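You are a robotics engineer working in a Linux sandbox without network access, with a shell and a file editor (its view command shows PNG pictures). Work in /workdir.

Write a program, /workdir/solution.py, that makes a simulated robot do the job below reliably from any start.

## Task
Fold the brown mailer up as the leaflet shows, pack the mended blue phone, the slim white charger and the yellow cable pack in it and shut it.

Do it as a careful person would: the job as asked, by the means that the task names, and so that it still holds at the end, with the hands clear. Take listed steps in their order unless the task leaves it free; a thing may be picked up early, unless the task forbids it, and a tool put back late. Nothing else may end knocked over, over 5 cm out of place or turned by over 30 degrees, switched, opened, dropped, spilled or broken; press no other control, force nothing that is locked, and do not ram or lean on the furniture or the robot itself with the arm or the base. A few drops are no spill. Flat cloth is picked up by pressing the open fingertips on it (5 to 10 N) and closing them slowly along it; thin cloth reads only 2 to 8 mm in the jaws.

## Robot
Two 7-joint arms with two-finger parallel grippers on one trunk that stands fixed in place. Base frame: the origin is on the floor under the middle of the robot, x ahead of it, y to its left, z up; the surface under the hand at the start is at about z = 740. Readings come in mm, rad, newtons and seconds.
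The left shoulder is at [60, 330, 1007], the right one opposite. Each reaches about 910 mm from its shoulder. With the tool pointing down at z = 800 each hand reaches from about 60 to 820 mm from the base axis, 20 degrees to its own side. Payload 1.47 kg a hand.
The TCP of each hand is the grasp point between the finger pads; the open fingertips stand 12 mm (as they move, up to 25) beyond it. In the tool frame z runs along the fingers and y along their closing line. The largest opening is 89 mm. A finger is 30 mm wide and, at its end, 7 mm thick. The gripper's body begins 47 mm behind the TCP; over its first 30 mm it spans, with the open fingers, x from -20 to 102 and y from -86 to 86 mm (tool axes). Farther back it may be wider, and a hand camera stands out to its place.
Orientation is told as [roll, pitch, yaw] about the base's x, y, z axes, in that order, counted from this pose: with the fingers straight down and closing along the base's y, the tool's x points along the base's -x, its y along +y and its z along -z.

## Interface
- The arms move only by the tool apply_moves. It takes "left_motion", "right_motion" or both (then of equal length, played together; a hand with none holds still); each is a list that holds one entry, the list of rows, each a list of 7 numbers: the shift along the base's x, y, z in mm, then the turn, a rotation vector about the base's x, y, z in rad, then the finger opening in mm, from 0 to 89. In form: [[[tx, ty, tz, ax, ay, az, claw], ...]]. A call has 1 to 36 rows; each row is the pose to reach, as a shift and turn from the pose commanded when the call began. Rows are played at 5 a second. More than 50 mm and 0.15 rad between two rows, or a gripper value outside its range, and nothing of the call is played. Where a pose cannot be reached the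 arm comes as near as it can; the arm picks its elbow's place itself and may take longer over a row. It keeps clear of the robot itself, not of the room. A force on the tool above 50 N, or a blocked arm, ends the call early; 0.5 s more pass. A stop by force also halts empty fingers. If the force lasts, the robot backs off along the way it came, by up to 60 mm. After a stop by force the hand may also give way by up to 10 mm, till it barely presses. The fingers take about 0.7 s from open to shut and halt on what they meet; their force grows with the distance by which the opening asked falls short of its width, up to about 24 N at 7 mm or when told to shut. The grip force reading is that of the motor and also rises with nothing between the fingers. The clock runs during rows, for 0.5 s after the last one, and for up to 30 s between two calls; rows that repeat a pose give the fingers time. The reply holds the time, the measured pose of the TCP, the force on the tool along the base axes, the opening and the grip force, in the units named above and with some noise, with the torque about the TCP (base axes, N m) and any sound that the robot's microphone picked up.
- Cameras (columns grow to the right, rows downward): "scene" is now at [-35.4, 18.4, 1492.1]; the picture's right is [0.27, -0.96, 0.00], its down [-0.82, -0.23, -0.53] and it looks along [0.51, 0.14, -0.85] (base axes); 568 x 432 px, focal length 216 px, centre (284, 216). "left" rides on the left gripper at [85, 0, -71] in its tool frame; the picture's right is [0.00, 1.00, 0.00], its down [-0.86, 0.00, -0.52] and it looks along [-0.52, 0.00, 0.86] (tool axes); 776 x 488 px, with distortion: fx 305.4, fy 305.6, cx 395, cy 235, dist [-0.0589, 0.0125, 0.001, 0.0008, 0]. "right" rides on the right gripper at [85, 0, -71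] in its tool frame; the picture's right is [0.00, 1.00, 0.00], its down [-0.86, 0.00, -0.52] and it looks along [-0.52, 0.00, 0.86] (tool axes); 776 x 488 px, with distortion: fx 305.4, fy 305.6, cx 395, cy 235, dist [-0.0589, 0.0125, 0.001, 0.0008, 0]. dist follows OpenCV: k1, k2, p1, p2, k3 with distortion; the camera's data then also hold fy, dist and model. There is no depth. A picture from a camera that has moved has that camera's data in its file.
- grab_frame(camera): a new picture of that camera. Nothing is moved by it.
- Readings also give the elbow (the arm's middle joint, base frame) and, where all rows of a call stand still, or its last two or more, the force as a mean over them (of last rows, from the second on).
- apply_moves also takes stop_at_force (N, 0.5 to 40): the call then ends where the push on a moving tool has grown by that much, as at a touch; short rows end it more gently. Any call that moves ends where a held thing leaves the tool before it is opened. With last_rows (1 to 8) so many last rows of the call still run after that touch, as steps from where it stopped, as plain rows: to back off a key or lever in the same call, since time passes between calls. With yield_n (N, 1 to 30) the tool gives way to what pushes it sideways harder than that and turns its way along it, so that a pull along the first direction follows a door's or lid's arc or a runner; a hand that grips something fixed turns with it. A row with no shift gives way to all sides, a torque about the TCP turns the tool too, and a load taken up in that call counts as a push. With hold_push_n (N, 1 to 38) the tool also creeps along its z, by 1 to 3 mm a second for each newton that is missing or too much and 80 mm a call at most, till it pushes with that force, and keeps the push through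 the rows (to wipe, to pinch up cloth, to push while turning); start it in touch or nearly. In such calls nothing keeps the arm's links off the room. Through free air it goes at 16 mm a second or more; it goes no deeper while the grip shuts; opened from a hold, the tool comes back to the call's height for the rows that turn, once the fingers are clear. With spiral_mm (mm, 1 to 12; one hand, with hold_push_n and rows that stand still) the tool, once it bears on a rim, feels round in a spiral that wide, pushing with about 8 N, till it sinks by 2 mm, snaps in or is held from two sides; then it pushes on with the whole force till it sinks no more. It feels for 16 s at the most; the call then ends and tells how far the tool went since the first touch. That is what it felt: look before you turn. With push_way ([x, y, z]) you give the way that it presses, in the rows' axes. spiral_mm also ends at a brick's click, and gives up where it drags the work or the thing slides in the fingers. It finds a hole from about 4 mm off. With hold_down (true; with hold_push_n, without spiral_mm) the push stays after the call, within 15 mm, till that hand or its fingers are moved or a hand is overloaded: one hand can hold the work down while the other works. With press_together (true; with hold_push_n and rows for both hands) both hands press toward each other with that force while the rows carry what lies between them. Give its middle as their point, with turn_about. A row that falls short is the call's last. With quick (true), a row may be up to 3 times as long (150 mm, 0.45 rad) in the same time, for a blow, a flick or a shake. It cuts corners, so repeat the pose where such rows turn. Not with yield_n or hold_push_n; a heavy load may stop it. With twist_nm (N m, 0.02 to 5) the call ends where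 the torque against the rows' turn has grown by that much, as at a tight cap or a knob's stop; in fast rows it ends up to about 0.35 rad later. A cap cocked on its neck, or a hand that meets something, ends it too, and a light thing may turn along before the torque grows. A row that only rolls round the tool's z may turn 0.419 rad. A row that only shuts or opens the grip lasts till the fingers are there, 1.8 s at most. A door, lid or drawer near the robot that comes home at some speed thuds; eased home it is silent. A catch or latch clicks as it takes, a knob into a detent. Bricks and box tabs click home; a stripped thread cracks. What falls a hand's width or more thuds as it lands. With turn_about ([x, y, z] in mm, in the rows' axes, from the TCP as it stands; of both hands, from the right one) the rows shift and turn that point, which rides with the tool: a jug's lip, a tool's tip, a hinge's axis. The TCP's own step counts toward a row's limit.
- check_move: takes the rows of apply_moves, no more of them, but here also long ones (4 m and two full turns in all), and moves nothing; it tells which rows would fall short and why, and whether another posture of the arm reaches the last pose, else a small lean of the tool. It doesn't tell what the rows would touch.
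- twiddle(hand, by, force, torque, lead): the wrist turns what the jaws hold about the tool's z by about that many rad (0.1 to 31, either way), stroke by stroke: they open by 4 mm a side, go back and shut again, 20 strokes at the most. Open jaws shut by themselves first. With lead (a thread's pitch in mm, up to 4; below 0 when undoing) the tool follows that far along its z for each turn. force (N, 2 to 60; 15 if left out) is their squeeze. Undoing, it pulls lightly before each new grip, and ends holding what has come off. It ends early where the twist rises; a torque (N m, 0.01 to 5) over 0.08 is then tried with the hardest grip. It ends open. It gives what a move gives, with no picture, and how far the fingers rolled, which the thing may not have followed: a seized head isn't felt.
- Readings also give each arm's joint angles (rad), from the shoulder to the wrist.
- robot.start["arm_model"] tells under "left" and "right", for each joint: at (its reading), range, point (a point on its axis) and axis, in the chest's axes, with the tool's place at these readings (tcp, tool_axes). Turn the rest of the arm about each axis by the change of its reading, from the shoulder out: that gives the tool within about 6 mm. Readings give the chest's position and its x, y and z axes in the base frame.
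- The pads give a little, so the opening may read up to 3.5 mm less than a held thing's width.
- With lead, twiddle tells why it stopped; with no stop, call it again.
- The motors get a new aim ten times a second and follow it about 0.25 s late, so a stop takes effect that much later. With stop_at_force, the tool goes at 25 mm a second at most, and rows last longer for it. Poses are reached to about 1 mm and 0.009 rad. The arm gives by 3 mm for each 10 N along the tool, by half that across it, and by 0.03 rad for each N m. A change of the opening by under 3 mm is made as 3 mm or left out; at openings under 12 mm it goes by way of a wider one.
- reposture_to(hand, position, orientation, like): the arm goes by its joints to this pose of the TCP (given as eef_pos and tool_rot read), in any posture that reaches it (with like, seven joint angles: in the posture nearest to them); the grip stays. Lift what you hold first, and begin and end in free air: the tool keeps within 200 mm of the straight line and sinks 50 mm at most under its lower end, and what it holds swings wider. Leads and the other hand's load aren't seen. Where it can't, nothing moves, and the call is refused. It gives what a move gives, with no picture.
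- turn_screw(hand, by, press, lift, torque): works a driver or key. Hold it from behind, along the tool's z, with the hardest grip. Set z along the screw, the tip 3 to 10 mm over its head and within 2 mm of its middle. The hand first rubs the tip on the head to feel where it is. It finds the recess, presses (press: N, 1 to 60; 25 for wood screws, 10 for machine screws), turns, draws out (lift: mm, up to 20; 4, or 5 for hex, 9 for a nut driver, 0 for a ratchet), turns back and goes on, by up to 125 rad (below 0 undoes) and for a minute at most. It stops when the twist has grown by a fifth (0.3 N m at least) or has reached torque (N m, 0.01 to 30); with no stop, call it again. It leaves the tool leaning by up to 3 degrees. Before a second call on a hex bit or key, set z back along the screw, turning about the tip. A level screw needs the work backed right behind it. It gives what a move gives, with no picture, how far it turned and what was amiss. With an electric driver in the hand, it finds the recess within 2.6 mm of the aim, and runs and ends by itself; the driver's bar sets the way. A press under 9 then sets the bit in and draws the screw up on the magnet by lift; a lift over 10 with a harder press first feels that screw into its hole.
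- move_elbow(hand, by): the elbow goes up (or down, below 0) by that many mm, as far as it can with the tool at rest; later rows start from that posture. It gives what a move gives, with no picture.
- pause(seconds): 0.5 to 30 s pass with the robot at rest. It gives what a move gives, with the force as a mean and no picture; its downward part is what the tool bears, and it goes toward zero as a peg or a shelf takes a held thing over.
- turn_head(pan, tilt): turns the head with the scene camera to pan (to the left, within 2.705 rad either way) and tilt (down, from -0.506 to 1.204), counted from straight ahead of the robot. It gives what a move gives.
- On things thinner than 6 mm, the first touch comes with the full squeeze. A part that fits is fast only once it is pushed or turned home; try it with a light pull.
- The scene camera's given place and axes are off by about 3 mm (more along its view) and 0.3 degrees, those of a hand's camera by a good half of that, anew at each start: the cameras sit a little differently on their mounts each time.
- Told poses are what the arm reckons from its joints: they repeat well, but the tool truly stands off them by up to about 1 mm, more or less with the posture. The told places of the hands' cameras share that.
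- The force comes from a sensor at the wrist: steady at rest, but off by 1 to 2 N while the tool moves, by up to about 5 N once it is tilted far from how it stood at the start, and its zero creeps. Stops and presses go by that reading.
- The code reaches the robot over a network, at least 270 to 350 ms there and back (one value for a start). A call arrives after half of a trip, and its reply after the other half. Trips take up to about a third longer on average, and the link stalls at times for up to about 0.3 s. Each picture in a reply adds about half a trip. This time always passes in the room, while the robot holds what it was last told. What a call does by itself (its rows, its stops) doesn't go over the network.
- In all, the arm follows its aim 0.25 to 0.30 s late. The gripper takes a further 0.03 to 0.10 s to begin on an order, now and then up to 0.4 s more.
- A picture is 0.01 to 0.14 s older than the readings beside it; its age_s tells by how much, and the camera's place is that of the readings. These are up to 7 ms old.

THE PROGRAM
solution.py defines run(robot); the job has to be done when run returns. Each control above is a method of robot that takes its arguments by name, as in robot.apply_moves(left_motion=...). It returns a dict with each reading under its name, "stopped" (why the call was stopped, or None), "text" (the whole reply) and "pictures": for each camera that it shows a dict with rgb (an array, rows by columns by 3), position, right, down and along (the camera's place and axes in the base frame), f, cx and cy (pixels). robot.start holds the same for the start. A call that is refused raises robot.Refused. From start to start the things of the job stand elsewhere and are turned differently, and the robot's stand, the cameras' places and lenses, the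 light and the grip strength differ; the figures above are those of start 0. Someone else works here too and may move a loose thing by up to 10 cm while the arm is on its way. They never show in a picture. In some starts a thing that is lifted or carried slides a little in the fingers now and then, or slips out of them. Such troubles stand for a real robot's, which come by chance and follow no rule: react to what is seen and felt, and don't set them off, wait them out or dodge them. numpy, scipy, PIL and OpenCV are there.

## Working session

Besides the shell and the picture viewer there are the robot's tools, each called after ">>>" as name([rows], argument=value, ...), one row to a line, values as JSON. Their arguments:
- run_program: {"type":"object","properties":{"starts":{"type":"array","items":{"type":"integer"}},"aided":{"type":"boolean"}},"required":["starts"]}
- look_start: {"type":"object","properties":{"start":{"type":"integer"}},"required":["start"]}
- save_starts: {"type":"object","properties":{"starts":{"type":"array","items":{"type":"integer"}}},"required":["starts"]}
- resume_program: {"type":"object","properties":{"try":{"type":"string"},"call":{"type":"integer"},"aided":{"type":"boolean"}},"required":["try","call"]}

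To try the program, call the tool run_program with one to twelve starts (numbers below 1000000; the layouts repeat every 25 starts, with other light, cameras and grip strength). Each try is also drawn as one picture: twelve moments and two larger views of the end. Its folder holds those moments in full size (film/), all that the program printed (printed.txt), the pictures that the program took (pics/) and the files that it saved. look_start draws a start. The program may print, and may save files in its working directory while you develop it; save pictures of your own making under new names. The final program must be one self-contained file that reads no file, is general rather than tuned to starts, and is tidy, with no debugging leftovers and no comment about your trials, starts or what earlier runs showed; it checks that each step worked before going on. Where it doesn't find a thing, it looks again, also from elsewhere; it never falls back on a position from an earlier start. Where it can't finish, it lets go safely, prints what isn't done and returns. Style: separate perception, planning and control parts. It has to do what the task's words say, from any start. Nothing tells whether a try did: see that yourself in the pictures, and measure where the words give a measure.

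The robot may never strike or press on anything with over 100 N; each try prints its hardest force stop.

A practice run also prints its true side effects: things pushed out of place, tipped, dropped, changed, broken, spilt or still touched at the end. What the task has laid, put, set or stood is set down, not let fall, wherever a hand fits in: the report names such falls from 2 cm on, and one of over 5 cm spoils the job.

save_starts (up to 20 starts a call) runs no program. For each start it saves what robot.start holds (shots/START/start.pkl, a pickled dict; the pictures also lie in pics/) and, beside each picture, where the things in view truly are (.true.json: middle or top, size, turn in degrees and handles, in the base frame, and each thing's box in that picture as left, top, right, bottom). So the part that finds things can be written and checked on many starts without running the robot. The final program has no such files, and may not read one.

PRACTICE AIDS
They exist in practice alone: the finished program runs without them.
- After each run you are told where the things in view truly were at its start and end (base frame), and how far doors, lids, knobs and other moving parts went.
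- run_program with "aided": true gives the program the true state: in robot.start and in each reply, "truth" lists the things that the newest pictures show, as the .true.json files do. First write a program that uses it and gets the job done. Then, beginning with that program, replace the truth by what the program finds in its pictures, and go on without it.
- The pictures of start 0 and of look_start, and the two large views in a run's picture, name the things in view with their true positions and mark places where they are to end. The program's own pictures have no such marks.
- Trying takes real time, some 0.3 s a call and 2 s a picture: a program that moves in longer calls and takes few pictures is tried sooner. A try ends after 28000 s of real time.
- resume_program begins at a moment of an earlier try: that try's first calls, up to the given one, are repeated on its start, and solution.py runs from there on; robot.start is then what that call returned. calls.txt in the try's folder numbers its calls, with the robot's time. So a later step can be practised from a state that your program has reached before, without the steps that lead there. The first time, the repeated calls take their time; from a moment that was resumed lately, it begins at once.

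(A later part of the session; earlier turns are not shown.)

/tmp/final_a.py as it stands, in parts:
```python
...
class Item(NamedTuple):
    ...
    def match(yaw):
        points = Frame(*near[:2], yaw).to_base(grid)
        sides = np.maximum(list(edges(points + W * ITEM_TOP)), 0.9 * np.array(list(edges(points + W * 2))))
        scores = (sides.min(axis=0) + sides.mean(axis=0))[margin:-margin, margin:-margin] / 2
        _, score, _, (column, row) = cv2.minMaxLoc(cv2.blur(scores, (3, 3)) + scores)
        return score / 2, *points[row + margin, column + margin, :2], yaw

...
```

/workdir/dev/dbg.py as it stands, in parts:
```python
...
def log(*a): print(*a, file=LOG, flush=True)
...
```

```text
truly, at the end (base frame, mm): brown mailer left wall top middle [518.0, 268.0, 807.0], turned to 82.6 degrees (shut 90.0, open 0.0); brown mailer right wall top middle [441.0, 83.0, 807.0], turned to 82.4 degrees (shut 90.0, open 0.0); brown mailer left lid wing middle [515.0, 258.0, 780.0], turned to 94.2 degrees (shut 90.0, open 0.0); brown mailer right lid wing middle [446.0, 91.0, 780.0], turned to 92.7 degrees (shut 90.0, open 0.0); brown mailer left outer wall middle [519.0, 271.0, 774.0], turned to 89.6 degrees (shut 90.0, open 0.0); brown mailer right outer wall middle [440.0, 80.0, 774.0], turned to 89.6 degrees (shut 90.0, open 0.0); brown mailer left inner wall middle [517.0, 264.0, 775.0], turned to 96.7 degrees (shut 90.0, open 0.0); brown mailer right inner wall middle [443.0, 86.0, 775.0], turned to 96.9 degrees (shut 90.0, open 0.0); brown mailer lid middle [480.0, 175.0, 804.0], turned to 91.5 degrees (shut 90.0, open 0.0); brown mailer front wall middle [422.0, 199.0, 774.0], turned to 89.3 degrees (shut 90.0, open 0.0); brown mailer tuck flap middle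 [425.0, 198.0, 773.0], turned to 88.1 degrees (shut 90.0, open 0.0); brown mailer back wall middle [536.0, 152.0, 774.0], turned to 90.7 degrees (shut 90.0, open 0.0); small job board middle [495.0, -260.0, 759.0], turned -90.0 degrees
truly, parts that move: brown mailer front wall turns from 90 (shut) to 0 (open) degrees: 0 at the start, 0 to 148 on the way, 89.3 at the end; brown mailer left outer wall turns from 90 (shut) to 0 (open) degrees: 0 at the start, 0 to 90.4 on the way, 89.6 at the end; brown mailer left front ear turns from 90 (shut) to 0 (open) degrees: -0 at the start, -27.8 to 152.4 on the way, 89.5 at the end; brown mailer left wall top turns from 90 (shut) to 0 (open) degrees: 0 at the start, -0.6 to 99.6 on the way, 82.6 at the end; brown mailer back wall turns from 90 (shut) to 0 (open) degrees: -0 at the start, -0 to 148 on the way, 90.7 at the end; brown mailer left back ear turns from 90 (shut) to 0 (open) degrees: 0 at the start, -27.8 to 156.2 on the way, 89.6 at the end; brown mailer right inner wall turns from 90 (shut) to 0 (open) degrees: 0 at the start, -2.4 to 109.5 on the way, 96.9 at the end; brown mailer left inner wall turns from 90 (shut) to 0 (open) degrees: 0 at the start, 0 to 108.8 on the way, 96.7 at the end
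Could not pack the cable pack: the cable pack has moved
The mailer is packed and shut.

start 9: the program ran to its end; ended at 1090 s after 418 calls; force stops 0; side effects: none; picture: runs/075_start9/film.png
truly, at the start (base frame, mm): brown mailer middle [477.0, 114.0, 741.0], turned -106.0 degrees; mended blue phone middle [345.0, -210.0, 754.0], turned 0.0 degrees; brown mailer inside top [480.0, 113.0, 743.0], turned -106.0 degrees; slim white charger middle [440.0, -210.0, 754.0], turned 0.0 degrees; yellow cable pack middle [525.0, -210.0, 754.0], turned -90.0 degrees; brown mailer left back ear middle [601.0, 211.0, 741.0], turned to 0.0 degrees (shut 90.0, open 0.0); brown mailer left wall top middle [524.0, 279.0, 741.0], turned to 0.0 degrees (shut 90.0, open 0.0); brown mailer left outer wall middle [514.0, 245.0, 741.0], turned to 0.0 degrees (shut 90.0, open 0.0); brown mailer left lid wing middle [689.0, 174.0, 741.0], turned to 0.0 degrees (shut 90.0, open 0.0); brown mailer left inner wall middle [534.0, 313.0, 741.0], turned to 0.0 degrees (shut 90.0, open 0.0); brown mailer back wall middle [567.0, 88.0, 741.0], turned to -0.0 degrees (shut 90.0, open 0.0); brown mailer lid middle [656.0, 63.0, 741.0], turned to -0.0 degrees (shut 90.0, open 0.0); brown mailer left front ear middle [423.0, 262.0, 741.0], turned to -0.0 degrees (shut 90.0, open 0.0); mailer leaflet middle [879.0, 186.0, 873.0], turned -84.0 degrees; small job board middle [445.0, -210.0, 759.0], turned -90.0 degrees; brown mailer tuck flap middle [741.0, 38.0, 741.0], turned to -0.0 degrees (shut 90.0, open 0.0)
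truly, at the end (base frame, mm): brown mailer left wall top middle [521.0, 267.0, 807.0], turned to 82.7 degrees (shut 90.0, open 0.0); brown mailer right wall top middle [438.0, 84.0, 807.0], turned to 82.9 degrees (shut 90.0, open 0.0); brown mailer left lid wing middle [518.0, 257.0, 780.0], turned to 94.9 degrees (shut 90.0, open 0.0); brown mailer right lid wing middle [443.0, 93.0, 780.0], turned to 94.6 degrees (shut 90.0, open 0.0); brown mailer left outer wall middle [523.0, 270.0, 774.0], turned to 89.6 degrees (shut 90.0, open 0.0); brown mailer right outer wall middle [437.0, 81.0, 774.0], turned to 89.6 degrees (shut 90.0, open 0.0); brown mailer left inner wall middle [520.0, 263.0, 775.0], turned to 96.7 degrees (shut 90.0, open 0.0); brown mailer right inner wall middle [440.0, 88.0, 775.0], turned to 96.4 degrees (shut 90.0, open 0.0); brown mailer lid middle [481.0, 175.0, 804.0], turned to 91.5 degrees (shut 90.0, open 0.0); brown mailer front wall middle [424.0, 201.0, 774.0], turned to 89.4 degrees (shut 90.0, open 0.0); brown mailer tuck flap middle [426.0, 200.0, 773.0], turned to 88.1 degrees (shut 90.0, open 0.0); brown mailer back wall middle [535.0, 150.0, 774.0], turned to 90.7 degrees (shut 90.0, open 0.0); small job board middle [445.0, -210.0, 759.0], turned -90.0 degrees; mailer leaflet middle [879.0, 186.0, 873.0], turned -84.0 degrees
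truly, parts that move: brown mailer left back ear turns from 90 (shut) to 0 (open) degrees: 0 at the start, -27.8 to 153.8 on the way, 89.6 at the end; brown mailer left wall top turns from 90 (shut) to 0 (open) degrees: 0 at the start, 0 to 99.3 on the way, 82.7 at the end; brown mailer left outer wall turns from 90 (shut) to 0 (open) degrees: 0 at the start, 0 to 90.4 on the way, 89.6 at the end; brown mailer left lid wing turns from 90 (shut) to 0 (open) degrees: 0 at the start, 0 to 164.1 on the way, 94.9 at the end; brown mailer left inner wall turns from 90 (shut) to 0 (open) degrees: 0 at the start, 0 to 108.2 on the way, 96.7 at the end; brown mailer back wall turns from 90 (shut) to 0 (open) degrees: -0 at the start, -0 to 148.1 on the way, 90.7 at the end; brown mailer lid turns from 90 (shut) to 0 (open) degrees: -0 at the start, -3.6 to 91.5 on the way, 91.5 at the end; brown mailer left front ear turns from 90 (shut) to 0 (open) degrees: -0 at the start, -27.8 to 153.4 on the way, 89.5 at the end
The mailer is packed and shut.

start 13: the program ran to its end; ended at 1073 s after 423 calls; force stops 0; side effects: none; picture: runs/075_start13/film.png
truly, at the start (base frame, mm): brown mailer middle [380.0, 162.0, 741.0], turned -122.0 degrees; mended blue phone middle [502.0, -233.0, 754.0], turned 173.0 degrees; brown mailer inside top [384.0, 160.0, 743.0], turned -122.0 degrees; slim white charger middle [408.0, -221.0, 754.0], turned 173.0 degrees; yellow cable pack middle [323.0, -210.0, 754.0], turned 83.0 degrees; small job board middle [403.0, -220.0, 759.0], turned 83.0 degrees; brown mailer back wall middle [460.0, 112.0, 741.0], turned to -0.0 degrees (shut 90.0, open 0.0); brown mailer left back ear middle [526.0, 221.0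, 741.0], turned to 0.0 degrees (shut 90.0, open 0.0); brown mailer left outer wall middle [452.0, 278.0, 741.0], turned to 0.0 degrees (shut 90.0, open 0.0); brown mailer right lid wing middle [478.0, -35.0, 741.0], turned to 0.0 degrees (shut 90.0, open 0.0); brown mailer front wall middle [301.0, 212.0, 741.0], turned to 0.0 degrees (shut 90.0, open 0.0); brown mailer left wall top middle [471.0, 308.0, 741.0], turned to 0.0 degrees (shut 90.0, open 0.0); brown mailer lid middle [539.0, 64.0, 741.0], turned to -0.0 degrees (shut 90.0, open 0.0); brown mailer left front ear middle [369.0, 319.0, 741.0], turned to -0.0 degrees (shut 90.0, open 0.0); brown mailer right back ear middle [392.0, 5.0, 741.0], turned to 0.0 degrees (shut 90.0, open 0.0); brown mailer left lid wing middle [601.0, 162.0, 741.0], turned to 0.0 degrees (shut 90.0, open 0.0)
truly, at the end (base frame, mm): brown mailer left wall top middle [524.0, 266.0, 807.0], turned to 82.5 degrees (shut 90.0, open 0.0); brown mailer right wall top middle [440.0, 84.0, 807.0], turned to 83.4 degrees (shut 90.0, open 0.0); brown mailer left lid wing middle [520.0, 256.0, 780.0], turned to 95.1 degrees (shut 90.0, open 0.0); brown mailer right lid wing middle [445.0, 92.0, 780.0], turned to 94.2 degrees (shut 90.0, open 0.0); brown mailer left outer wall middle [525.0, 269.0, 774.0], turned to 89.6 degrees (shut 90.0, open 0.0); brown mailer right outer wall middle [439.0, 81.0, 774.0], turned to 89.6 degrees (shut 90.0, open 0.0); brown mailer left inner wall middle [522.0, 262.0, 775.0], turned to 96.8 degrees (shut 90.0, open 0.0); brown mailer right inner wall middle [442.0, 87.0, 775.0], turned to 95.9 degrees (shut 90.0, open 0.0); brown mailer lid middle [483.0, 174.0, 804.0], turned to 91.5 degrees (shut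 90.0, open 0.0); brown mailer front wall middle [426.0, 200.0, 774.0], turned to 89.3 degrees (shut 90.0, open 0.0); brown mailer tuck flap middle [429.0, 199.0, 773.0], turned to 88.1 degrees (shut 90.0, open 0.0); brown mailer back wall middle [538.0, 149.0, 774.0], turned to 90.7 degrees (shut 90.0, open 0.0); small job board middle [403.0, -220.0, 759.0], turned 83.0 degrees; mailer leaflet middle [819.0, 62.0, 873.0], turned -92.0 degrees
truly, parts that move: brown mailer back wall turns from 90 (shut) to 0 (open) degrees: -0 at the start, -0 to 147.9 on the way, 90.7 at the end; brown mailer left back ear turns from 90 (shut) to 0 (open) degrees: 0 at the start, -27.8 to 153.1 on the way, 89.6 at the end; brown mailer left outer wall turns from 90 (shut) to 0 (open) degrees: 0 at the start, 0 to 90.4 on the way, 89.6 at the end; brown mailer right lid wing turns from 90 (shut) to 0 (open) degrees: 0 at the start, 0 to 164.4 on the way, 94.2 at the end; brown mailer front wall turns from 90 (shut) to 0 (open) degrees: 0 at the start, 0 to 147.3 on the way, 89.3 at the end; brown mailer left wall top turns from 90 (shut) to 0 (open) degrees: 0 at the start, 0 to 99.7 on the way, 82.5 at the end; brown mailer lid turns from 90 (shut) to 0 (open) degrees: -0 at the start, -3.4 to 91.5 on the way, 91.5 at the end; brown mailer left front ear turns from 90 (shut) to 0 (open) degrees: -0 at the start, -26.1 to 153.7 on the way, 89.5 at the end
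Could not raise the back wall: the right hand did not get there: out of reach
While backing off: the right hand did not get there: out of reach
The mailer is packed and shut.

start 14: the program ran to its end; ended at 1070 s after 417 calls; force stops 0; side effects: none; picture: runs/075_start14/film.png
truly, at the start (base frame, mm): brown mailer middle [375.0, 297.0, 741.0], turned -125.0 degrees; mended blue phone middle [327.0, -118.0, 754.0], turned 12.0 degrees; brown mailer inside top [378.0, 295.0, 743.0], turned -125.0 degrees; slim white charger middle [420.0, -98.0, 754.0], turned 12.0 degrees; yellow cable pack middle [503.0, -79.0, 754.0], turned -78.0 degrees; small job board middle [425.0, -96.0, 759.0], turned -78.0 degrees; brown mailer right lid wing middle [462.0, 94.0, 741.0], turned to 0.0 degrees (shut 90.0, open 0.0); brown mailer right back ear middle [378.0, 139.0, 741.0], turned to 0.0 degrees (shut 90.0, open 0.0); brown mailer back wall middle [452.0, 243.0, 741.0], turned to -0.0 degrees (shut 90.0, open 0.0); brown mailer tuck flap middle [600.0, 139.0, 741.0], turned to -0.0 degrees (shut 90.0, open 0.0); brown mailer right outer wall middle [297.0, 185.0, 741.0], turned to 0.0 degrees (shut 90.0, open 0.0); brown mailer lid middle [528.0, 190.0, 741.0], turned to -0.0 degrees (shut 90.0, open 0.0); brown mailer front wall middle [298.0, 351.0, 741.0], turned to 0.0 degrees (shut 90.0, open 0.0); brown mailer right wall top middle [276.0, 156.0, 741.0], turned to 0.0 degrees (shut 90.0, open 0.0); brown mailer right front ear middle [226.0, 245.0, 741.0], turned to -0.0 degrees (shut 90.0, open 0.0); brown mailer left back ear middle [524.0, 348.0, 741.0], turned to 0.0 degrees (shut 90.0, open 0.0)
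truly, at the end (base frame, mm): brown mailer left wall top middle [519.0, 269.0, 807.0], turned to 80.5 degrees (shut 90.0, open 0.0); brown mailer right wall top middle [440.0, 85.0, 807.0], turned to 82.2 degrees (shut 90.0, open 0.0); brown mailer left lid wing middle [516.0, 259.0, 780.0], turned to 94.9 degrees (shut 90.0, open 0.0); brown mailer left outer wall middle [520.0, 272.0, 774.0], turned to 89.6 degrees (shut 90.0, open 0.0); brown mailer right lid wing middle [445.0, 93.0, 780.0], turned to 93.0 degrees (shut 90.0, open 0.0); brown mailer left inner wall middle [518.0, 266.0, 776.0], turned to 98.8 degrees (shut 90.0, open 0.0); brown mailer right outer wall middle [439.0, 82.0, 774.0], turned to 89.6 degrees (shut 90.0, open 0.0); brown mailer right inner wall middle [442.0, 88.0, 775.0], turned to 97.1 degrees (shut 90.0, open 0.0); brown mailer lid middle [480.0, 177.0, 804.0], turned to 91.5 degrees (shut 90.0, open 0.0); small job board middle [425.0, -96.0, 759.0], turned -78.0 degrees; brown mailer front wall middle [423.0, 201.0, 774.0], turned to 89.3 degrees (shut 90.0, open 0.0); brown mailer tuck flap middle [426.0, 200.0, 773.0], turned to 88.1 degrees (shut 90.0, open 0.0); brown mailer back wall middle [536.0, 153.0, 774.0], turned to 90.7 degrees (shut 90.0, open 0.0); mailer leaflet middle [819.0, 376.0, 873.0], turned -71.0 degrees
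truly, parts that move: brown mailer right lid wing turns from 90 (shut) to 0 (open) degrees: 0 at the start, 0 to 162.2 on the way, 93 at the end; brown mailer right back ear turns from 90 (shut) to 0 (open) degrees: 0 at the start, -27.8 to 152.9 on the way, 89.6 at the end; brown mailer back wall turns from 90 (shut) to 0 (open) degrees: -0 at the start, -0 to 148 on the way, 90.7 at the end; brown mailer tuck flap turns from 90 (shut) to 0 (open) degrees: -0 at the start, -1.4 to 120.6 on the way, 88.1 at the end; brown mailer right outer wall turns from 90 (shut) to 0 (open) degrees: 0 at the start, -0.5 to 90.4 on the way, 89.6 at the end; brown mailer lid turns from 90 (shut) to 0 (open) degrees: -0 at the start, -3.5 to 91.5 on the way, 91.5 at the end; brown mailer front wall turns from 90 (shut) to 0 (open) degrees: 0 at the start, 0 to 147.8 on the way, 89.3 at the end; brown mailer right wall top turns from 90 (shut) to 0 (open) degrees: 0 at the start, -1 to 98.7 on the way, 82.2 at the end
The mailer is packed and shut.

start 27: the program ran to its end; ended at 1114 s after 435 calls; force stops 0; side effects: none; picture: runs/075_start27/film.png
truly, at the start (base frame, mm): brown mailer middle [437.0, 198.0, 741.0], turned -86.0 degrees; mended blue phone middle [424.0, -132.0, 754.0], turned -5.0 degrees; brown mailer inside top [441.0, 198.0, 743.0], turned -86.0 degrees; slim white charger middle [519.0, -140.0, 754.0], turned -5.0 degrees; yellow cable pack middle [603.0, -147.0, 754.0], turned -95.0 degrees; brown mailer front wall middle [343.0, 192.0, 741.0], turned to 0.0 degrees (shut 90.0, open 0.0); small job board middle [524.0, -140.0, 759.0], turned -95.0 degrees; brown mailer back wall middle [530.0, 205.0, 741.0], turned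 to -0.0 degrees (shut 90.0, open 0.0); brown mailer left outer wall middle [427.0, 334.0, 741.0], turned to 0.0 degrees (shut 90.0, open 0.0); brown mailer left front ear middle [335.0, 319.0, 741.0], turned to -0.0 degrees (shut 90.0, open 0.0); brown mailer left wall top middle [424.0, 370.0, 741.0], turned to 0.0 degrees (shut 90.0, open 0.0); brown mailer right outer wall middle [446.0, 63.0, 741.0], turned to 0.0 degrees (shut 90.0, open 0.0); brown mailer right front ear middle [353.0, 64.0, 741.0], turned to -0.0 degrees (shut 90.0, open 0.0); brown mailer left back ear middle [520.0, 332.0, 741.0], turned to 0.0 degrees (shut 90.0, open 0.0); brown mailer right inner wall middle [451.0, -8.0, 741.0], turned to 0.0 degrees (shut 90.0, open 0.0); brown mailer right back ear middle [538.0, 78.0, 741.0], turned to 0.0 degrees (shut 90.0, open 0.0)
truly, at the end (base frame, mm): brown mailer right wall top middle [440.0, 85.0, 807.0], turned to 81.9 degrees (shut 90.0, open 0.0); brown mailer left wall top middle [523.0, 267.0, 807.0], turned to 81.3 degrees (shut 90.0, open 0.0); brown mailer right lid wing middle [445.0, 94.0, 780.0], turned to 94.8 degrees (shut 90.0, open 0.0); brown mailer left lid wing middle [520.0, 257.0, 780.0], turned to 94.5 degrees (shut 90.0, open 0.0); brown mailer right outer wall middle [438.0, 82.0, 774.0], turned to 89.6 degrees (shut 90.0, open 0.0); brown mailer left outer wall middle [524.0, 270.0, 774.0], turned to 89.6 degrees (shut 90.0, open 0.0); brown mailer right inner wall middle [441.0, 88.0, 775.0], turned to 97.4 degrees (shut 90.0, open 0.0); brown mailer left inner wall middle [521.0, 263.0, 776.0], turned to 98.0 degrees (shut 90.0, open 0.0); brown mailer lid middle [482.0, 175.0, 804.0], turned to 91.5 degrees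 (shut 90.0, open 0.0); brown mailer front wall middle [425.0, 201.0, 774.0], turned to 89.3 degrees (shut 90.0, open 0.0); brown mailer tuck flap middle [428.0, 200.0, 773.0], turned to 88.1 degrees (shut 90.0, open 0.0); brown mailer back wall middle [537.0, 150.0, 774.0], turned to 90.7 degrees (shut 90.0, open 0.0); small job board middle [524.0, -140.0, 759.0], turned -95.0 degrees; mailer leaflet middle [869.0, 189.0, 873.0], turned -98.0 degrees
truly, parts that move: brown mailer front wall turns from 90 (shut) to 0 (open) degrees: 0 at the start, 0 to 148 on the way, 89.3 at the end; brown mailer back wall turns from 90 (shut) to 0 (open) degrees: -0 at the start, -0 to 147.9 on the way, 90.7 at the end; brown mailer left outer wall turns from 90 (shut) to 0 (open) degrees: 0 at the start, 0 to 90.4 on the way, 89.6 at the end; brown mailer left front ear turns from 90 (shut) to 0 (open) degrees: -0 at the start, -27.8 to 153.9 on the way, 89.5 at the end; brown mailer left wall top turns from 90 (shut) to 0 (open) degrees: 0 at the start, -0.1 to 98.6 on the way, 81.3 at the end; brown mailer right outer wall turns from 90 (shut) to 0 (open) degrees: 0 at the start, -0.4 to 90.4 on the way, 89.6 at the end; brown mailer right front ear turns from 90 (shut) to 0 (open) degrees: -0 at the start, -27.8 to 155.9 on the way, 89.5 at the end; brown mailer left back ear turns from 90 (shut) to 0 (open) degrees: 0 at the start, -27.8 to 154.2 on the way, 89.6 at the end
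Could not pack the charger: the charger has moved
The mailer is packed and shut.

start 29: the program ran to its end; ended at 1100 s after 423 calls; force stops 0; side effects: none; picture: runs/075_start29/film.png
truly, at the start (base frame, mm): brown mailer middle [588.0, 164.0, 741.0], turned -65.0 degrees; mended blue phone middle [445.0, -210.0, 754.0], turned 0.0 degrees; brown mailer inside top [591.0, 166.0, 743.0], turned -65.0 degrees; slim white charger middle [540.0, -210.0, 754.0], turned 0.0 degrees; yellow cable pack middle [625.0, -210.0, 754.0], turned -90.0 degrees; brown mailer left front ear middle [451.0, 242.0, 741.0], turned to -0.0 degrees (shut 90.0, open 0.0); brown mailer front wall middle [502.0, 125.0, 741.0], turned to 0.0 degrees (shut 90.0, open 0.0); brown mailer left outer wall middle [531.0, 288.0, 741.0], turned to 0.0 degrees (shut 90.0, open 0.0); small job board middle [545.0, -210.0, 759.0], turned -90.0 degrees; brown mailer left wall top middle [516.0, 320.0, 741.0], turned to 0.0 degrees (shut 90.0, open 0.0); brown mailer left inner wall middle [502.0, 353.0, 741.0], turned to 0.0 degrees (shut 90.0, open 0.0); brown mailer right front ear middle [556.0, 10.0, 741.0], turned to -0.0 degrees (shut 90.0, open 0.0); brown mailer left back ear middle [619.0, 319.0, 741.0], turned to 0.0 degrees (shut 90.0, open 0.0); brown mailer back wall middle [673.0, 203.0, 741.0], turned to -0.0 degrees (shut 90.0, open 0.0); brown mailer right outer wall middle [644.0, 40.0, 741.0], turned to 0.0 degrees (shut 90.0, open 0.0); brown mailer right wall top middle [659.0, 8.0, 741.0], turned to 0.0 degrees (shut 90.0, open 0.0)
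truly, at the end (base frame, mm): brown mailer left wall top middle [523.0, 266.0, 807.0], turned to 80.9 degrees (shut 90.0, open 0.0); brown mailer right wall top middle [442.0, 83.0, 807.0], turned to 82.9 degrees (shut 90.0, open 0.0); brown mailer left lid wing middle [520.0, 257.0, 780.0], turned to 95.3 degrees (shut 90.0, open 0.0); brown mailer right lid wing middle [447.0, 92.0, 780.0], turned to 93.4 degrees (shut 90.0, open 0.0); brown mailer left outer wall middle [525.0, 269.0, 774.0], turned to 89.6 degrees (shut 90.0, open 0.0); brown mailer right outer wall middle [441.0, 80.0, 774.0], turned to 89.6 degrees (shut 90.0, open 0.0); brown mailer left inner wall middle [522.0, 263.0, 776.0], turned to 98.4 degrees (shut 90.0, open 0.0); brown mailer right inner wall middle [444.0, 87.0, 775.0], turned to 96.4 degrees (shut 90.0, open 0.0); brown mailer lid middle [483.0, 175.0, 804.0], turned to 91.5 degrees (shut 90.0, open 0.0); brown mailer front wall middle [426.0, 200.0, 774.0], turned to 89.3 degrees (shut 90.0, open 0.0); brown mailer tuck flap middle [429.0, 199.0, 773.0], turned to 88.1 degrees (shut 90.0, open 0.0); brown mailer back wall middle [538.0, 150.0, 774.0], turned to 90.7 degrees (shut 90.0, open 0.0); small job board middle [545.0, -210.0, 759.0], turned -90.0 degrees
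truly, parts that move: brown mailer left front ear turns from 90 (shut) to 0 (open) degrees: -0 at the start, -27.7 to 153.1 on the way, 89.6 at the end; brown mailer front wall turns from 90 (shut) to 0 (open) degrees: 0 at the start, 0 to 147.8 on the way, 89.3 at the end; brown mailer left outer wall turns from 90 (shut) to 0 (open) degrees: 0 at the start, 0 to 90.4 on the way, 89.6 at the end; brown mailer left wall top turns from 90 (shut) to 0 (open) degrees: 0 at the start, 0 to 99.3 on the way, 80.9 at the end; brown mailer left inner wall turns from 90 (shut) to 0 (open) degrees: 0 at the start, 0 to 109.3 on the way, 98.4 at the end; brown mailer right front ear turns from 90 (shut) to 0 (open) degrees: -0 at the start, -27.7 to 154.8 on the way, 89.5 at the end; brown mailer left back ear turns from 90 (shut) to 0 (open) degrees: 0 at the start, -28.4 to 154.1 on the way, 89.6 at the end; brown mailer back wall turns from 90 (shut) to 0 (open) degrees: -0 at the start, -0 to 148.2 on the way, 90.7 at the end
The mailer is packed and shut.

start 30: the program ran to its end; ended at 1102 s after 417 calls; force stops 0; side effects: none; picture: runs/075_start30/film.png
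truly, at the start (base frame, mm): brown mailer middle [466.0, 295.0, 741.0], turned -116.0 degrees; mended blue phone middle [395.0, -60.0, 754.0], turned 0.0 degrees; brown mailer inside top [470.0, 293.0, 743.0], turned -116.0 degrees; slim white charger middle [490.0, -60.0, 754.0], turned 0.0 degrees; yellow cable pack middle [575.0, -60.0, 754.0], turned -90.0 degrees; brown mailer front wall middle [382.0, 337.0, 741.0], turned to 0.0 degrees (shut 90.0, open 0.0); brown mailer left outer wall middle [526.0, 417.0, 741.0], turned to 0.0 degrees (shut 90.0, open 0.0); brown mailer left front ear middle [439.0, 451.0, 741.0], turned to -0.0 degrees (shut 90.0, open 0.0); brown mailer back wall middle [551.0, 254.0, 741.0], turned to -0.0 degrees (shut 90.0, open 0.0); brown mailer left wall top middle [542.0, 449.0, 741.0], turned to 0.0 degrees (shut 90.0, open 0.0); brown mailer left back ear middle [606.0, 369.0, 741.0], turned to 0.0 degrees (shut 90.0, open 0.0); brown mailer left inner wall middle [558.0, 481.0, 741.0], turned to 0.0 degrees (shut 90.0, open 0.0); brown mailer right outer wall middle [406.0, 173.0, 741.0], turned to 0.0 degrees (shut 90.0, open 0.0); small job board middle [495.0, -60.0, 759.0], turned -90.0 degrees; brown mailer right front ear middle [327.0, 222.0, 741.0], turned to -0.0 degrees (shut 90.0, open 0.0); brown mailer right back ear middle [493.0, 140.0, 741.0], turned to 0.0 degrees (shut 90.0, open 0.0)
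truly, at the end (base frame, mm): brown mailer left wall top middle [521.0, 266.0, 807.0], turned to 81.1 degrees (shut 90.0, open 0.0); brown mailer right wall top middle [440.0, 83.0, 807.0], turned to 82.4 degrees (shut 90.0, open 0.0); brown mailer left lid wing middle [518.0, 256.0, 780.0], turned to 95.0 degrees (shut 90.0, open 0.0); brown mailer right lid wing middle [444.0, 91.0, 780.0], turned to 93.8 degrees (shut 90.0, open 0.0); brown mailer left outer wall middle [522.0, 269.0, 774.0], turned to 89.6 degrees (shut 90.0, open 0.0); brown mailer right outer wall middle [438.0, 80.0, 774.0], turned to 89.6 degrees (shut 90.0, open 0.0); brown mailer left inner wall middle [519.0, 262.0, 776.0], turned to 98.2 degrees (shut 90.0, open 0.0); brown mailer right inner wall middle [441.0, 86.0, 775.0], turned to 96.9 degrees (shut 90.0, open 0.0); brown mailer lid middle [481.0, 174.0, 804.0], turned to 91.5 degrees (shut 90.0, open 0.0); brown mailer front wall middle [424.0, 200.0, 774.0], turned to 89.3 degrees (shut 90.0, open 0.0); brown mailer tuck flap middle [427.0, 198.0, 773.0], turned to 88.1 degrees (shut 90.0, open 0.0); small job board middle [495.0, -60.0, 759.0], turned -90.0 degrees; brown mailer back wall middle [536.0, 150.0, 774.0], turned to 90.7 degrees (shut 90.0, open 0.0); mailer leaflet middle [907.0, 381.0, 873.0], turned -91.0 degrees
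truly, parts that move: brown mailer front wall turns from 90 (shut) to 0 (open) degrees: 0 at the start, 0 to 147.7 on the way, 89.3 at the end; brown mailer left outer wall turns from 90 (shut) to 0 (open) degrees: 0 at the start, 0 to 90.4 on the way, 89.6 at the end; brown mailer left front ear turns from 90 (shut) to 0 (open) degrees: -0 at the start, -27.6 to 152.5 on the way, 89.5 at the end; brown mailer back wall turns from 90 (shut) to 0 (open) degrees: -0 at the start, -0 to 147.9 on the way, 90.7 at the end; brown mailer left wall top turns from 90 (shut) to 0 (open) degrees: 0 at the start, -0.1 to 99.3 on the way, 81.1 at the end; brown mailer left back ear turns from 90 (shut) to 0 (open) degrees: 0 at the start, -27.8 to 154.9 on the way, 89.6 at the end; brown mailer left inner wall turns from 90 (shut) to 0 (open) degrees: 0 at the start, -1.8 to 109.8 on the way, 98.2 at the end; brown mailer right outer wall turns from 90 (shut) to 0 (open) degrees: 0 at the start, -0.3 to 90.4 on the way, 89.6 at the end
The mailer is packed and shut.
```

```bash
cd /workdir; cat > /tmp/s.py <<'EOF'
import glob,re,collections
for f in sorted(glob.glob('runs/075_*/log.txt')):
    seq=[]; out=[]
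    for l in open(f):
        m=re.match(r'#\d+ \d+s press<latch\S* (\w) (-?\d+),(-?\d+),(-?\d+) F (-?\d+),(-?\d+),(-?\d+) g(\d+)',l)
        if m: seq.append(m[7]+('*' if 'click' in l else ''))
        elif 'set_gap<latch' in l: out.append(' '.join(seq)); seq=[]
    print(f[9:16],' | '.join(out))
EOF
python3 /tmp/s.py; awk '/== raise the back wall/{c++} c>=1 && c<=2' runs/075_start13/log.txt | head -n 26 | cut -c1-330;  grep -E 'TROUBLE|ROOM|slide|BAD' runs/075_start27/log.txt runs/075_start7/log.txt | cut -c10-150; grep -c BAD runs/075_*/log.txt | tr '\n' ' '
```

```text
start13 15 21 27 34* -1 | 12 22 29* -1
start14 15 21 28* 0 | 19 22* 3
start2/ 15 21 27* -1 | 18 22 27* -2
start27 13 22 30 34* 1 | 16 25 31* 3
start29 15 21 28 33* -1 | 17 21 28* -0
start3/ 17 23 29* -0 | 18 23 31* 4
start30 16 23 29 35* 2 | 16 23 32* 2
start4/ 13 22 28 34* -1 | 17 23 30* -0
start5/ 13 22 29* -0 | 11 23 28* 3
start6/ 12 19* 1 | 11 21 26* 2
start7/ 15 22 28 35* 2 | 19 27 30 37* 0
start9/ 18 24 29 36* 1 | 10 21 26 35* 1
== raise the back wall (call 14)
OBS  15 err [-0.   0.1 -0.2] share 0.90 bw=0(-0)
REFUSED reposture_to it found no way there; nothing moved
#16 51s feel<reposture<enter r -12,-127,174 F 1,-0,-1 g0  reach, approached as far as the arm can: row 11 (row 11: joint 7 at its end (1 is at the shoulder); short by 8.0 mm and 0.122 rad) q[-0.5 -1.2  1.2  2.5  1.5  1.2  3.1]
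TROUBLE raise the back wall the right hand did not get there: out of reach
#17 52s withdraw<back_off r -12,-129,178 F 1,-0,-1 g0  nd out of reach, approached as far as the arm can: row 1 (row 1: the arm would meet the robot's body; short by 8.0 mm and 0.0 rad) q[-0.5 -1.2  1.2  2.5  1.5  1.3  3.1]
== raise the back wall (call 17)
OBS  18 err [ 0.1  0.1 -0.2] share 0.93 bw=0(-0)
#19 54s go_freely<rise<enter r 28,-131,263 F 1,0,-1 g0  
#20 59s reposture<enter<hold r -36,-120,110 F 2,1,-1 g0  q[ 1.  -0.1  0.1  2.6 -1.9  0.3  0.7]
#21 61s enter<hold<raise_wall r -35,-55,33 F 2,1,-1 g0  
OBS  22 err [ 0.1  0.1 -0.2] share 0.93 lid=0(-0)
#23 66s touch<pin<hold r -35,-55,7 F 2,1,0 g0  
#24 68s pin<hold<raise_wall r -35,-55,6 F 2,1,29 g0  
#25 70s push<pin<hold r -35,-55,6 F 2,1,29 g0  
OBS  26 err [ 0.1 -0.  -0.2] share 0.93 bw=0(-0)
#27 72s reposture<enter<raise_wall l -32,180,260 F 0,0,0 g0  q[-0.  -0.2  0.   2.1 -0.   1.3  1.4]
#28 76s enter<raise_wall<raise_back_wall l 202,108,134 F -0,0,0 g80  
#29 78s pry<raise_wall<raise_back_wall l 203,107,18 F -0,0,0 g80  
#30 81s touch<pry<raise_wall l 202,107,3 F -0,0,1 g80  
#31 82s pry<raise_wall<raise_back_wall l 203,107,3 F 0,-0,3 g80  
#32 84s pry<raise_wall<raise_back_wall l 198,106,3 F 3,1,4 g80  
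#33 86s follow<pry<raise_wall l 192,104,3 F 7,2,2 g81  
#34 89s follow<pry<raise_wall l 187,105,37 F 6,3,0 g81 bw=7 lid=6 llw=2 
#35 92s follow<pry<raise_wall l 176,105,72 F 5,3,0 g81 bw=15 lid=13 
#36 95s follow<pry<raise_wall l 159,105,101 F 5,3,1 g81 bw=26 
start27/log.txt:ROOM 272 charger [40.0, 35.0]
start27/log.txt:ITEM BAD 274 charger None None true [493.0, -125.0, 754.0] 0
start27/log.txt:TROUBLE pack the charger the charger has moved
start27/log.txt:ROOM 283 charger [15.0, 50.0]
start27/log.txt:#284 754s feel<slide<make_room r 97,-280,30 F -0,-0,-0 g0  
start27/log.txt:#285 759s slide<make_room<pick r 98,-280,20 F -0,-0,0 g0  
start27/log.txt:#286 761s slide<make_room<pick r 117,-273,21 F -0,-0,-0 g0  
start27/log.txt:#287 764s slide<make_room<pick r 113,-276,111 F 0,0,-1 g0  
start27/log.txt:ROOM 289 charger [32.0, 45.0]
start27/log.txt:ROOM 313 cable pack [50.0, 35.0]
start27/log.txt:ROOM 337 phone [50.0, 50.0]
start7/log.txt:ROOM 273 charger [39.0, 36.0]
start7/log.txt:ROOM 297 cable pack [50.0, 50.0]
start7/log.txt:ITEM BAD 299 cable pack None None true [511.0, -261.0, 754.0] 0
start7/log.txt:TROUBLE pack the cable pack the cable pack has moved
start7/log.txt:ROOM 308 cable pack [50.0, 50.0]
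start7/log.txt:ROOM 332 phone [50.0, 50.0]
runs/075_start13/log.txt:1 runs/075_start14/log.txt:1 runs/075_start2/log.txt:0 runs/075_start27/log.txt:1 runs/075_start29/log.txt:3 runs/075_start3/log.txt:0 runs/075_start30/log.txt:0 runs/075_start4/log.txt:3 runs/075_start5/log.txt:1 runs/075_start6/log.txt:2 runs/075_start7/log.txt:1 runs/075_start9/log.txt:4 
```

```bash
cd /workdir; grep -A1 REFUSED runs/06[5-9]_*/log.txt runs/07*/log.txt | cut -c1-150; grep BAD runs/075_*/log.txt | cut -c10-130; grep -h 'reposture<enter<hold' runs/075_*/log.txt | grep -E '^#1[5-9] ' | cut -c1-120
```

```text
runs/075_start13/log.txt:REFUSED reposture_to it found no way there; nothing moved
runs/075_start13/log.txt-#16 51s feel<reposture<enter r -12,-127,174 F 1,-0,-1 g0  reach, approached as far as the arm can: row 11 (row 11: joint 7 at
start13/log.txt:ITEM BAD 316 cable pack [ 9.  -4.4] -0 true [490.0, 211.0, 751.0] 0
start14/log.txt:OBS BAD 376 err [ 1.  -1.4 -0.7] share 0.75 lid=-0(-1) llw=82(96)
start27/log.txt:ITEM BAD 274 charger None None true [493.0, -125.0, 754.0] 0
start29/log.txt:ITEM BAD 12 phone None None true [445.0, -210.0, 754.0] 0
start29/log.txt:ITEM BAD 289 charger [ 6.9 -2.7] -0 true [454.0, 156.0, 751.0] 0
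start29/log.txt:ITEM BAD 319 phone None None true [445.0, -210.0, 754.0] 0
start4/log.txt:ITEM BAD 12 phone None None true [445.0, -210.0, 754.0] 0
start4/log.txt:ITEM BAD 288 charger [ 8.5 -1.4] 0 true [454.0, 157.0, 751.0] 0
start4/log.txt:ITEM BAD 318 phone None None true [445.0, -210.0, 754.0] 0
start5/log.txt:ITEM BAD 311 cable pack [ 7. -3.] 2 true [488.0, 211.0, 751.0] 0
start6/log.txt:OBS BAD 358 err [ 0.5 -1.1 -0.5] share 0.93 rlw=84(96) lid=-1(-1)
start6/log.txt:OBS BAD 417 err [-1.2  0.2 -0.4] share 0.89 lid=116(92)
start7/log.txt:ITEM BAD 299 cable pack None None true [511.0, -261.0, 754.0] 0
start9/log.txt:ITEM BAD 289 charger [ 7.2 -3.5] -2 true [454.0, 157.0, 751.0] 0
start9/log.txt:OBS BAD 381 err [-0.6  0.7 -0. ] share 0.82 lid=1(-1) tf=14(-0)
start9/log.txt:OBS BAD 388 err [-0.7 -0.5 -0. ] share 0.86 lid=1(-1) tf=13(-0)
start9/log.txt:OBS BAD 418 err [-0.3 -0.1  0.2] share 0.91 lid=125(92)
#16 47s reposture<enter<hold r -35,-120,110 F 0,0,-0 g0  q[ 1.3  0.3 -0.   2.2 -1.5  0.4  0.5]
#16 51s reposture<enter<hold r -36,-120,110 F 0,0,-0 g0  q[0.8 0.1 0.  2.4 1.7 0.3 2.7]
#16 49s reposture<enter<hold r -35,-120,110 F -0,1,-0 g0  q[0.7 0.1 0.1 2.3 1.7 0.3 2.7]
#16 50s reposture<enter<hold r -35,-119,110 F 1,-0,-2 g0  q[0.3 0.6 0.1 1.6 1.  0.9 2.7]
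#16 50s reposture<enter<hold r -35,-120,110 F -0,1,0 g0  q[ 0.6  0.1 -0.   2.3  1.4  0.6  2.7]
#16 49s reposture<enter<hold r -34,-120,110 F 0,-0,1 g0  q[ 0.8  0.4  0.2  2.1 -1.8  0.2  0.4]
#16 50s reposture<enter<hold r -35,-120,110 F 1,-1,1 g0  q[0.4 0.6 0.  1.6 1.  0.9 2.7]
#16 51s reposture<enter<hold r -35,-120,110 F -0,-1,-1 g0  q[ 0.8  0.4  0.2  2.1 -1.8  0.2  0.4]
#16 51s reposture<enter<hold r -35,-120,109 F 0,-0,-0 g0  q[0.8 0.2 0.1 2.2 2.1 0.1 2.6]
#16 51s reposture<enter<hold r -35,-120,110 F 0,-3,0 g0  q[ 0.8 -0.1  0.   2.6  2.3  0.2  2.4]
#16 51s reposture<enter<hold r -35,-120,110 F 0,0,1 g0  q[0.7 0.  0.1 2.4 2.4 0.1 2.3]
```

```bash
cd /workdir; ./mk final; awk 'length>120' solution.py; grep -n -i -E "debug|trial|start [0-9]|todo|open\(|pickle|truth|log\(" solution.py; wc -l solution.py; cp solution.py /tmp/final_b.py; md5sum solution.py
```

```text
181:        tint = np.log(np.dstack([rgb[..., 0] / rgb[..., 2], rgb[..., 1] / rgb[..., 2], rgb.max(axis=2)]))
1633 solution.py
4dcd11b91a32e288e9bc630150f2058e  solution.py
```

>>> run_program(starts=[52,53,54,55,56,57,58,59,60,61,62,63], aided=false)

```text
start 52: the program ran to its end; ended at 1128 s after 428 calls; force stops 0; side effects: none; picture: runs/076_start52/film.png
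truly, at the start (base frame, mm): brown mailer middle [437.0, 198.0, 741.0], turned -86.0 degrees; mended blue phone middle [424.0, -132.0, 754.0], turned -5.0 degrees; brown mailer inside top [441.0, 198.0, 743.0], turned -86.0 degrees; slim white charger middle [519.0, -140.0, 754.0], turned -5.0 degrees; yellow cable pack middle [603.0, -147.0, 754.0], turned -95.0 degrees; small job board middle [524.0, -140.0, 759.0], turned -95.0 degrees; brown mailer right inner wall middle [451.0, -8.0, 741.0], turned to 0.0 degrees (shut 90.0, open 0.0); brown mailer right wall top middle [449.0, 27.0, 741.0], turned to 0.0 degrees (shut 90.0, open 0.0); brown mailer front wall middle [343.0, 192.0, 741.0], turned to 0.0 degrees (shut 90.0, open 0.0); brown mailer back wall middle [530.0, 205.0, 741.0], turned to -0.0 degrees (shut 90.0, open 0.0); brown mailer right outer wall middle [446.0, 63.0, 741.0], turned to 0.0 degrees (shut 90.0, open 0.0); brown mailer right front ear middle [353.0, 64.0, 741.0], turned to -0.0 degrees (shut 90.0, open 0.0); brown mailer left outer wall middle [427.0, 334.0, 741.0], turned to 0.0 degrees (shut 90.0, open 0.0); brown mailer right back ear middle [538.0, 78.0, 741.0], turned to 0.0 degrees (shut 90.0, open 0.0); brown mailer left front ear middle [335.0, 319.0, 741.0], turned to -0.0 degrees (shut 90.0, open 0.0); brown mailer left back ear middle [520.0, 332.0, 741.0], turned to 0.0 degrees (shut 90.0, open 0.0)
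truly, at the end (base frame, mm): brown mailer left wall top middle [522.0, 267.0, 807.0], turned to 82.2 degrees (shut 90.0, open 0.0); brown mailer right wall top middle [442.0, 83.0, 807.0], turned to 82.6 degrees (shut 90.0, open 0.0); brown mailer left lid wing middle [518.0, 257.0, 780.0], turned to 95.4 degrees (shut 90.0, open 0.0); brown mailer left outer wall middle [523.0, 270.0, 774.0], turned to 89.6 degrees (shut 90.0, open 0.0); brown mailer right lid wing middle [447.0, 92.0, 780.0], turned to 93.9 degrees (shut 90.0, open 0.0); brown mailer left inner wall middle [520.0, 264.0, 775.0], turned to 97.1 degrees (shut 90.0, open 0.0); brown mailer right outer wall middle [441.0, 80.0, 774.0], turned to 89.6 degrees (shut 90.0, open 0.0); brown mailer right inner wall middle [444.0, 87.0, 775.0], turned to 96.8 degrees (shut 90.0, open 0.0); brown mailer lid middle [483.0, 175.0, 804.0], turned to 91.5 degrees (shut 90.0, open 0.0); brown mailer front wall middle [425.0, 200.0, 774.0], turned to 89.4 degrees (shut 90.0, open 0.0); brown mailer tuck flap middle [428.0, 199.0, 773.0], turned to 88.1 degrees (shut 90.0, open 0.0); brown mailer back wall middle [538.0, 151.0, 774.0], turned to 90.7 degrees (shut 90.0, open 0.0); small job board middle [524.0, -140.0, 759.0], turned -95.0 degrees; mailer leaflet middle [869.0, 189.0, 873.0], turned -98.0 degrees
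truly, parts that move: brown mailer right inner wall turns from 90 (shut) to 0 (open) degrees: 0 at the start, 0 to 109.3 on the way, 96.8 at the end; brown mailer right wall top turns from 90 (shut) to 0 (open) degrees: 0 at the start, -0.7 to 99.6 on the way, 82.6 at the end; brown mailer front wall turns from 90 (shut) to 0 (open) degrees: 0 at the start, 0 to 147.7 on the way, 89.4 at the end; brown mailer back wall turns from 90 (shut) to 0 (open) degrees: -0 at the start, -0 to 148 on the way, 90.7 at the end; brown mailer right outer wall turns from 90 (shut) to 0 (open) degrees: 0 at the start, -0.4 to 90.4 on the way, 89.6 at the end; brown mailer right front ear turns from 90 (shut) to 0 (open) degrees: -0 at the start, -27.6 to 156.3 on the way, 89.5 at the end; brown mailer left outer wall turns from 90 (shut) to 0 (open) degrees: 0 at the start, 0 to 90.4 on the way, 89.6 at the end; brown mailer right back ear turns from 90 (shut) to 0 (open) degrees: 0 at the start, -27.8 to 152.4 on the way, 89.6 at the end
Could not pack the cable pack: the cable pack has moved
The mailer is packed and shut.

start 53: the program ran to its end; ended at 1103 s after 433 calls; force stops 0; side effects: none; picture: runs/076_start53/film.png
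truly, at the start (base frame, mm): brown mailer middle [433.0, 171.0, 741.0], turned -75.0 degrees; mended blue phone middle [412.0, -147.0, 754.0], turned -5.0 degrees; brown mailer inside top [437.0, 172.0, 743.0], turned -75.0 degrees; slim white charger middle [507.0, -155.0, 754.0], turned -5.0 degrees; yellow cable pack middle [591.0, -163.0, 754.0], turned -95.0 degrees; small job board middle [512.0, -156.0, 759.0], turned -95.0 degrees; brown mailer front wall middle [342.0, 147.0, 741.0], turned to 0.0 degrees (shut 90.0, open 0.0); brown mailer back wall middle [524.0, 195.0, 741.0], turned to -0.0 degrees (shut 90.0, open 0.0); brown mailer right inner wall middle [486.0, -30.0, 741.0], turned to 0.0 degrees (shut 90.0, open 0.0); brown mailer right outer wall middle [468.0, 39.0, 741.0], turned to 0.0 degrees (shut 90.0, open 0.0); brown mailer left outer wall middle [398.0, 302.0, 741.0], turned to 0.0 degrees (shut 90.0, open 0.0); brown mailer right front ear middle [376.0, 24.0, 741.0], turned to -0.0 degrees (shut 90.0, open 0.0); brown mailer right wall top middle [477.0, 4.0, 741.0], turned to 0.0 degrees (shut 90.0, open 0.0); brown mailer right back ear middle [555.0, 71.0, 741.0], turned to 0.0 degrees (shut 90.0, open 0.0); brown mailer left front ear middle [310.0, 270.0, 741.0], turned to -0.0 degrees (shut 90.0, open 0.0); brown mailer left back ear middle [490.0, 318.0, 741.0], turned to 0.0 degrees (shut 90.0, open 0.0)
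truly, at the end (base frame, mm): brown mailer right wall top middle [437.0, 85.0, 807.0], turned to 81.2 degrees (shut 90.0, open 0.0); brown mailer left wall top middle [518.0, 268.0, 807.0], turned to 82.4 degrees (shut 90.0, open 0.0); brown mailer right lid wing middle [442.0, 94.0, 780.0], turned to 94.9 degrees (shut 90.0, open 0.0); brown mailer right outer wall middle [436.0, 82.0, 774.0], turned to 89.6 degrees (shut 90.0, open 0.0); brown mailer left lid wing middle [515.0, 258.0, 780.0], turned to 95.3 degrees (shut 90.0, open 0.0); brown mailer right inner wall middle [439.0, 88.0, 776.0], turned to 98.1 degrees (shut 90.0, open 0.0); brown mailer left outer wall middle [520.0, 271.0, 774.0], turned to 89.6 degrees (shut 90.0, open 0.0); brown mailer left inner wall middle [517.0, 265.0, 775.0], turned to 96.9 degrees (shut 90.0, open 0.0); brown mailer lid middle [478.0, 176.0, 804.0], turned to 91.5 degrees (shut 90.0, open 0.0); brown mailer front wall middle [421.0, 202.0, 774.0], turned to 89.3 degrees (shut 90.0, open 0.0); brown mailer tuck flap middle [424.0, 200.0, 773.0], turned to 88.1 degrees (shut 90.0, open 0.0); brown mailer back wall middle [534.0, 152.0, 774.0], turned to 90.7 degrees (shut 90.0, open 0.0); small job board middle [512.0, -156.0, 759.0], turned -95.0 degrees; mailer leaflet middle [835.0, 251.0, 873.0], turned -71.0 degrees
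truly, parts that move: brown mailer front wall turns from 90 (shut) to 0 (open) degrees: 0 at the start, 0 to 148.2 on the way, 89.3 at the end; brown mailer back wall turns from 90 (shut) to 0 (open) degrees: -0 at the start, -0 to 148.3 on the way, 90.7 at the end; brown mailer right inner wall turns from 90 (shut) to 0 (open) degrees: 0 at the start, 0 to 108.6 on the way, 98.1 at the end; brown mailer right outer wall turns from 90 (shut) to 0 (open) degrees: 0 at the start, -0.4 to 90.4 on the way, 89.6 at the end; brown mailer left outer wall turns from 90 (shut) to 0 (open) degrees: 0 at the start, 0 to 90.4 on the way, 89.6 at the end; brown mailer right front ear turns from 90 (shut) to 0 (open) degrees: -0 at the start, -27.8 to 157.5 on the way, 89.6 at the end; brown mailer right wall top turns from 90 (shut) to 0 (open) degrees: 0 at the start, -0.7 to 99.7 on the way, 81.2 at the end; brown mailer right back ear turns from 90 (shut) to 0 (open) degrees: 0 at the start, -28.4 to 153.5 on the way, 89.6 at the end
Could not pack the charger: the item slipped out of the fingers
The mailer is packed and shut.

start 54: the program ran to its end; ended at 1087 s after 423 calls; force stops 0; side effects: none; picture: runs/076_start54/film.png
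truly, at the start (base frame, mm): brown mailer middle [588.0, 164.0, 741.0], turned -65.0 degrees; mended blue phone middle [445.0, -210.0, 754.0], turned 0.0 degrees; brown mailer inside top [591.0, 166.0, 743.0], turned -65.0 degrees; slim white charger middle [540.0, -210.0, 754.0], turned 0.0 degrees; yellow cable pack middle [625.0, -210.0, 754.0], turned -90.0 degrees; small job board middle [545.0, -210.0, 759.0], turned -90.0 degrees; brown mailer left front ear middle [451.0, 242.0, 741.0], turned to -0.0 degrees (shut 90.0, open 0.0); brown mailer front wall middle [502.0, 125.0, 741.0], turned to 0.0 degrees (shut 90.0, open 0.0); brown mailer left outer wall middle [531.0, 288.0, 741.0], turned to 0.0 degrees (shut 90.0, open 0.0); brown mailer left wall top middle [516.0, 320.0, 741.0], turned to 0.0 degrees (shut 90.0, open 0.0); brown mailer right front ear middle [556.0, 10.0, 741.0], turned to -0.0 degrees (shut 90.0, open 0.0); brown mailer left inner wall middle [502.0, 353.0, 741.0], turned to 0.0 degrees (shut 90.0, open 0.0); brown mailer left back ear middle [619.0, 319.0, 741.0], turned to 0.0 degrees (shut 90.0, open 0.0); brown mailer back wall middle [673.0, 203.0, 741.0], turned to -0.0 degrees (shut 90.0, open 0.0); brown mailer right outer wall middle [644.0, 40.0, 741.0], turned to 0.0 degrees (shut 90.0, open 0.0); brown mailer right inner wall middle [674.0, -24.0, 741.0], turned to 0.0 degrees (shut 90.0, open 0.0)
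truly, at the end (base frame, mm): brown mailer left wall top middle [522.0, 267.0, 807.0], turned to 82.8 degrees (shut 90.0, open 0.0); brown mailer right wall top middle [439.0, 84.0, 807.0], turned to 83.3 degrees (shut 90.0, open 0.0); brown mailer left lid wing middle [518.0, 257.0, 780.0], turned to 95.0 degrees (shut 90.0, open 0.0); brown mailer left outer wall middle [523.0, 270.0, 774.0], turned to 89.6 degrees (shut 90.0, open 0.0); brown mailer right lid wing middle [444.0, 92.0, 780.0], turned to 92.3 degrees (shut 90.0, open 0.0); brown mailer left inner wall middle [520.0, 264.0, 775.0], turned to 96.5 degrees (shut 90.0, open 0.0); brown mailer right outer wall middle [438.0, 81.0, 774.0], turned to 89.6 degrees (shut 90.0, open 0.0); brown mailer right inner wall middle [441.0, 88.0, 775.0], turned to 96.0 degrees (shut 90.0, open 0.0); brown mailer lid middle [481.0, 176.0, 804.0], turned to 91.5 degrees (shut 90.0, open 0.0); brown mailer front wall middle [424.0, 201.0, 774.0], turned to 89.3 degrees (shut 90.0, open 0.0); brown mailer tuck flap middle [427.0, 200.0, 773.0], turned to 88.1 degrees (shut 90.0, open 0.0); brown mailer back wall middle [536.0, 151.0, 774.0], turned to 90.7 degrees (shut 90.0, open 0.0); small job board middle [545.0, -210.0, 759.0], turned -90.0 degrees
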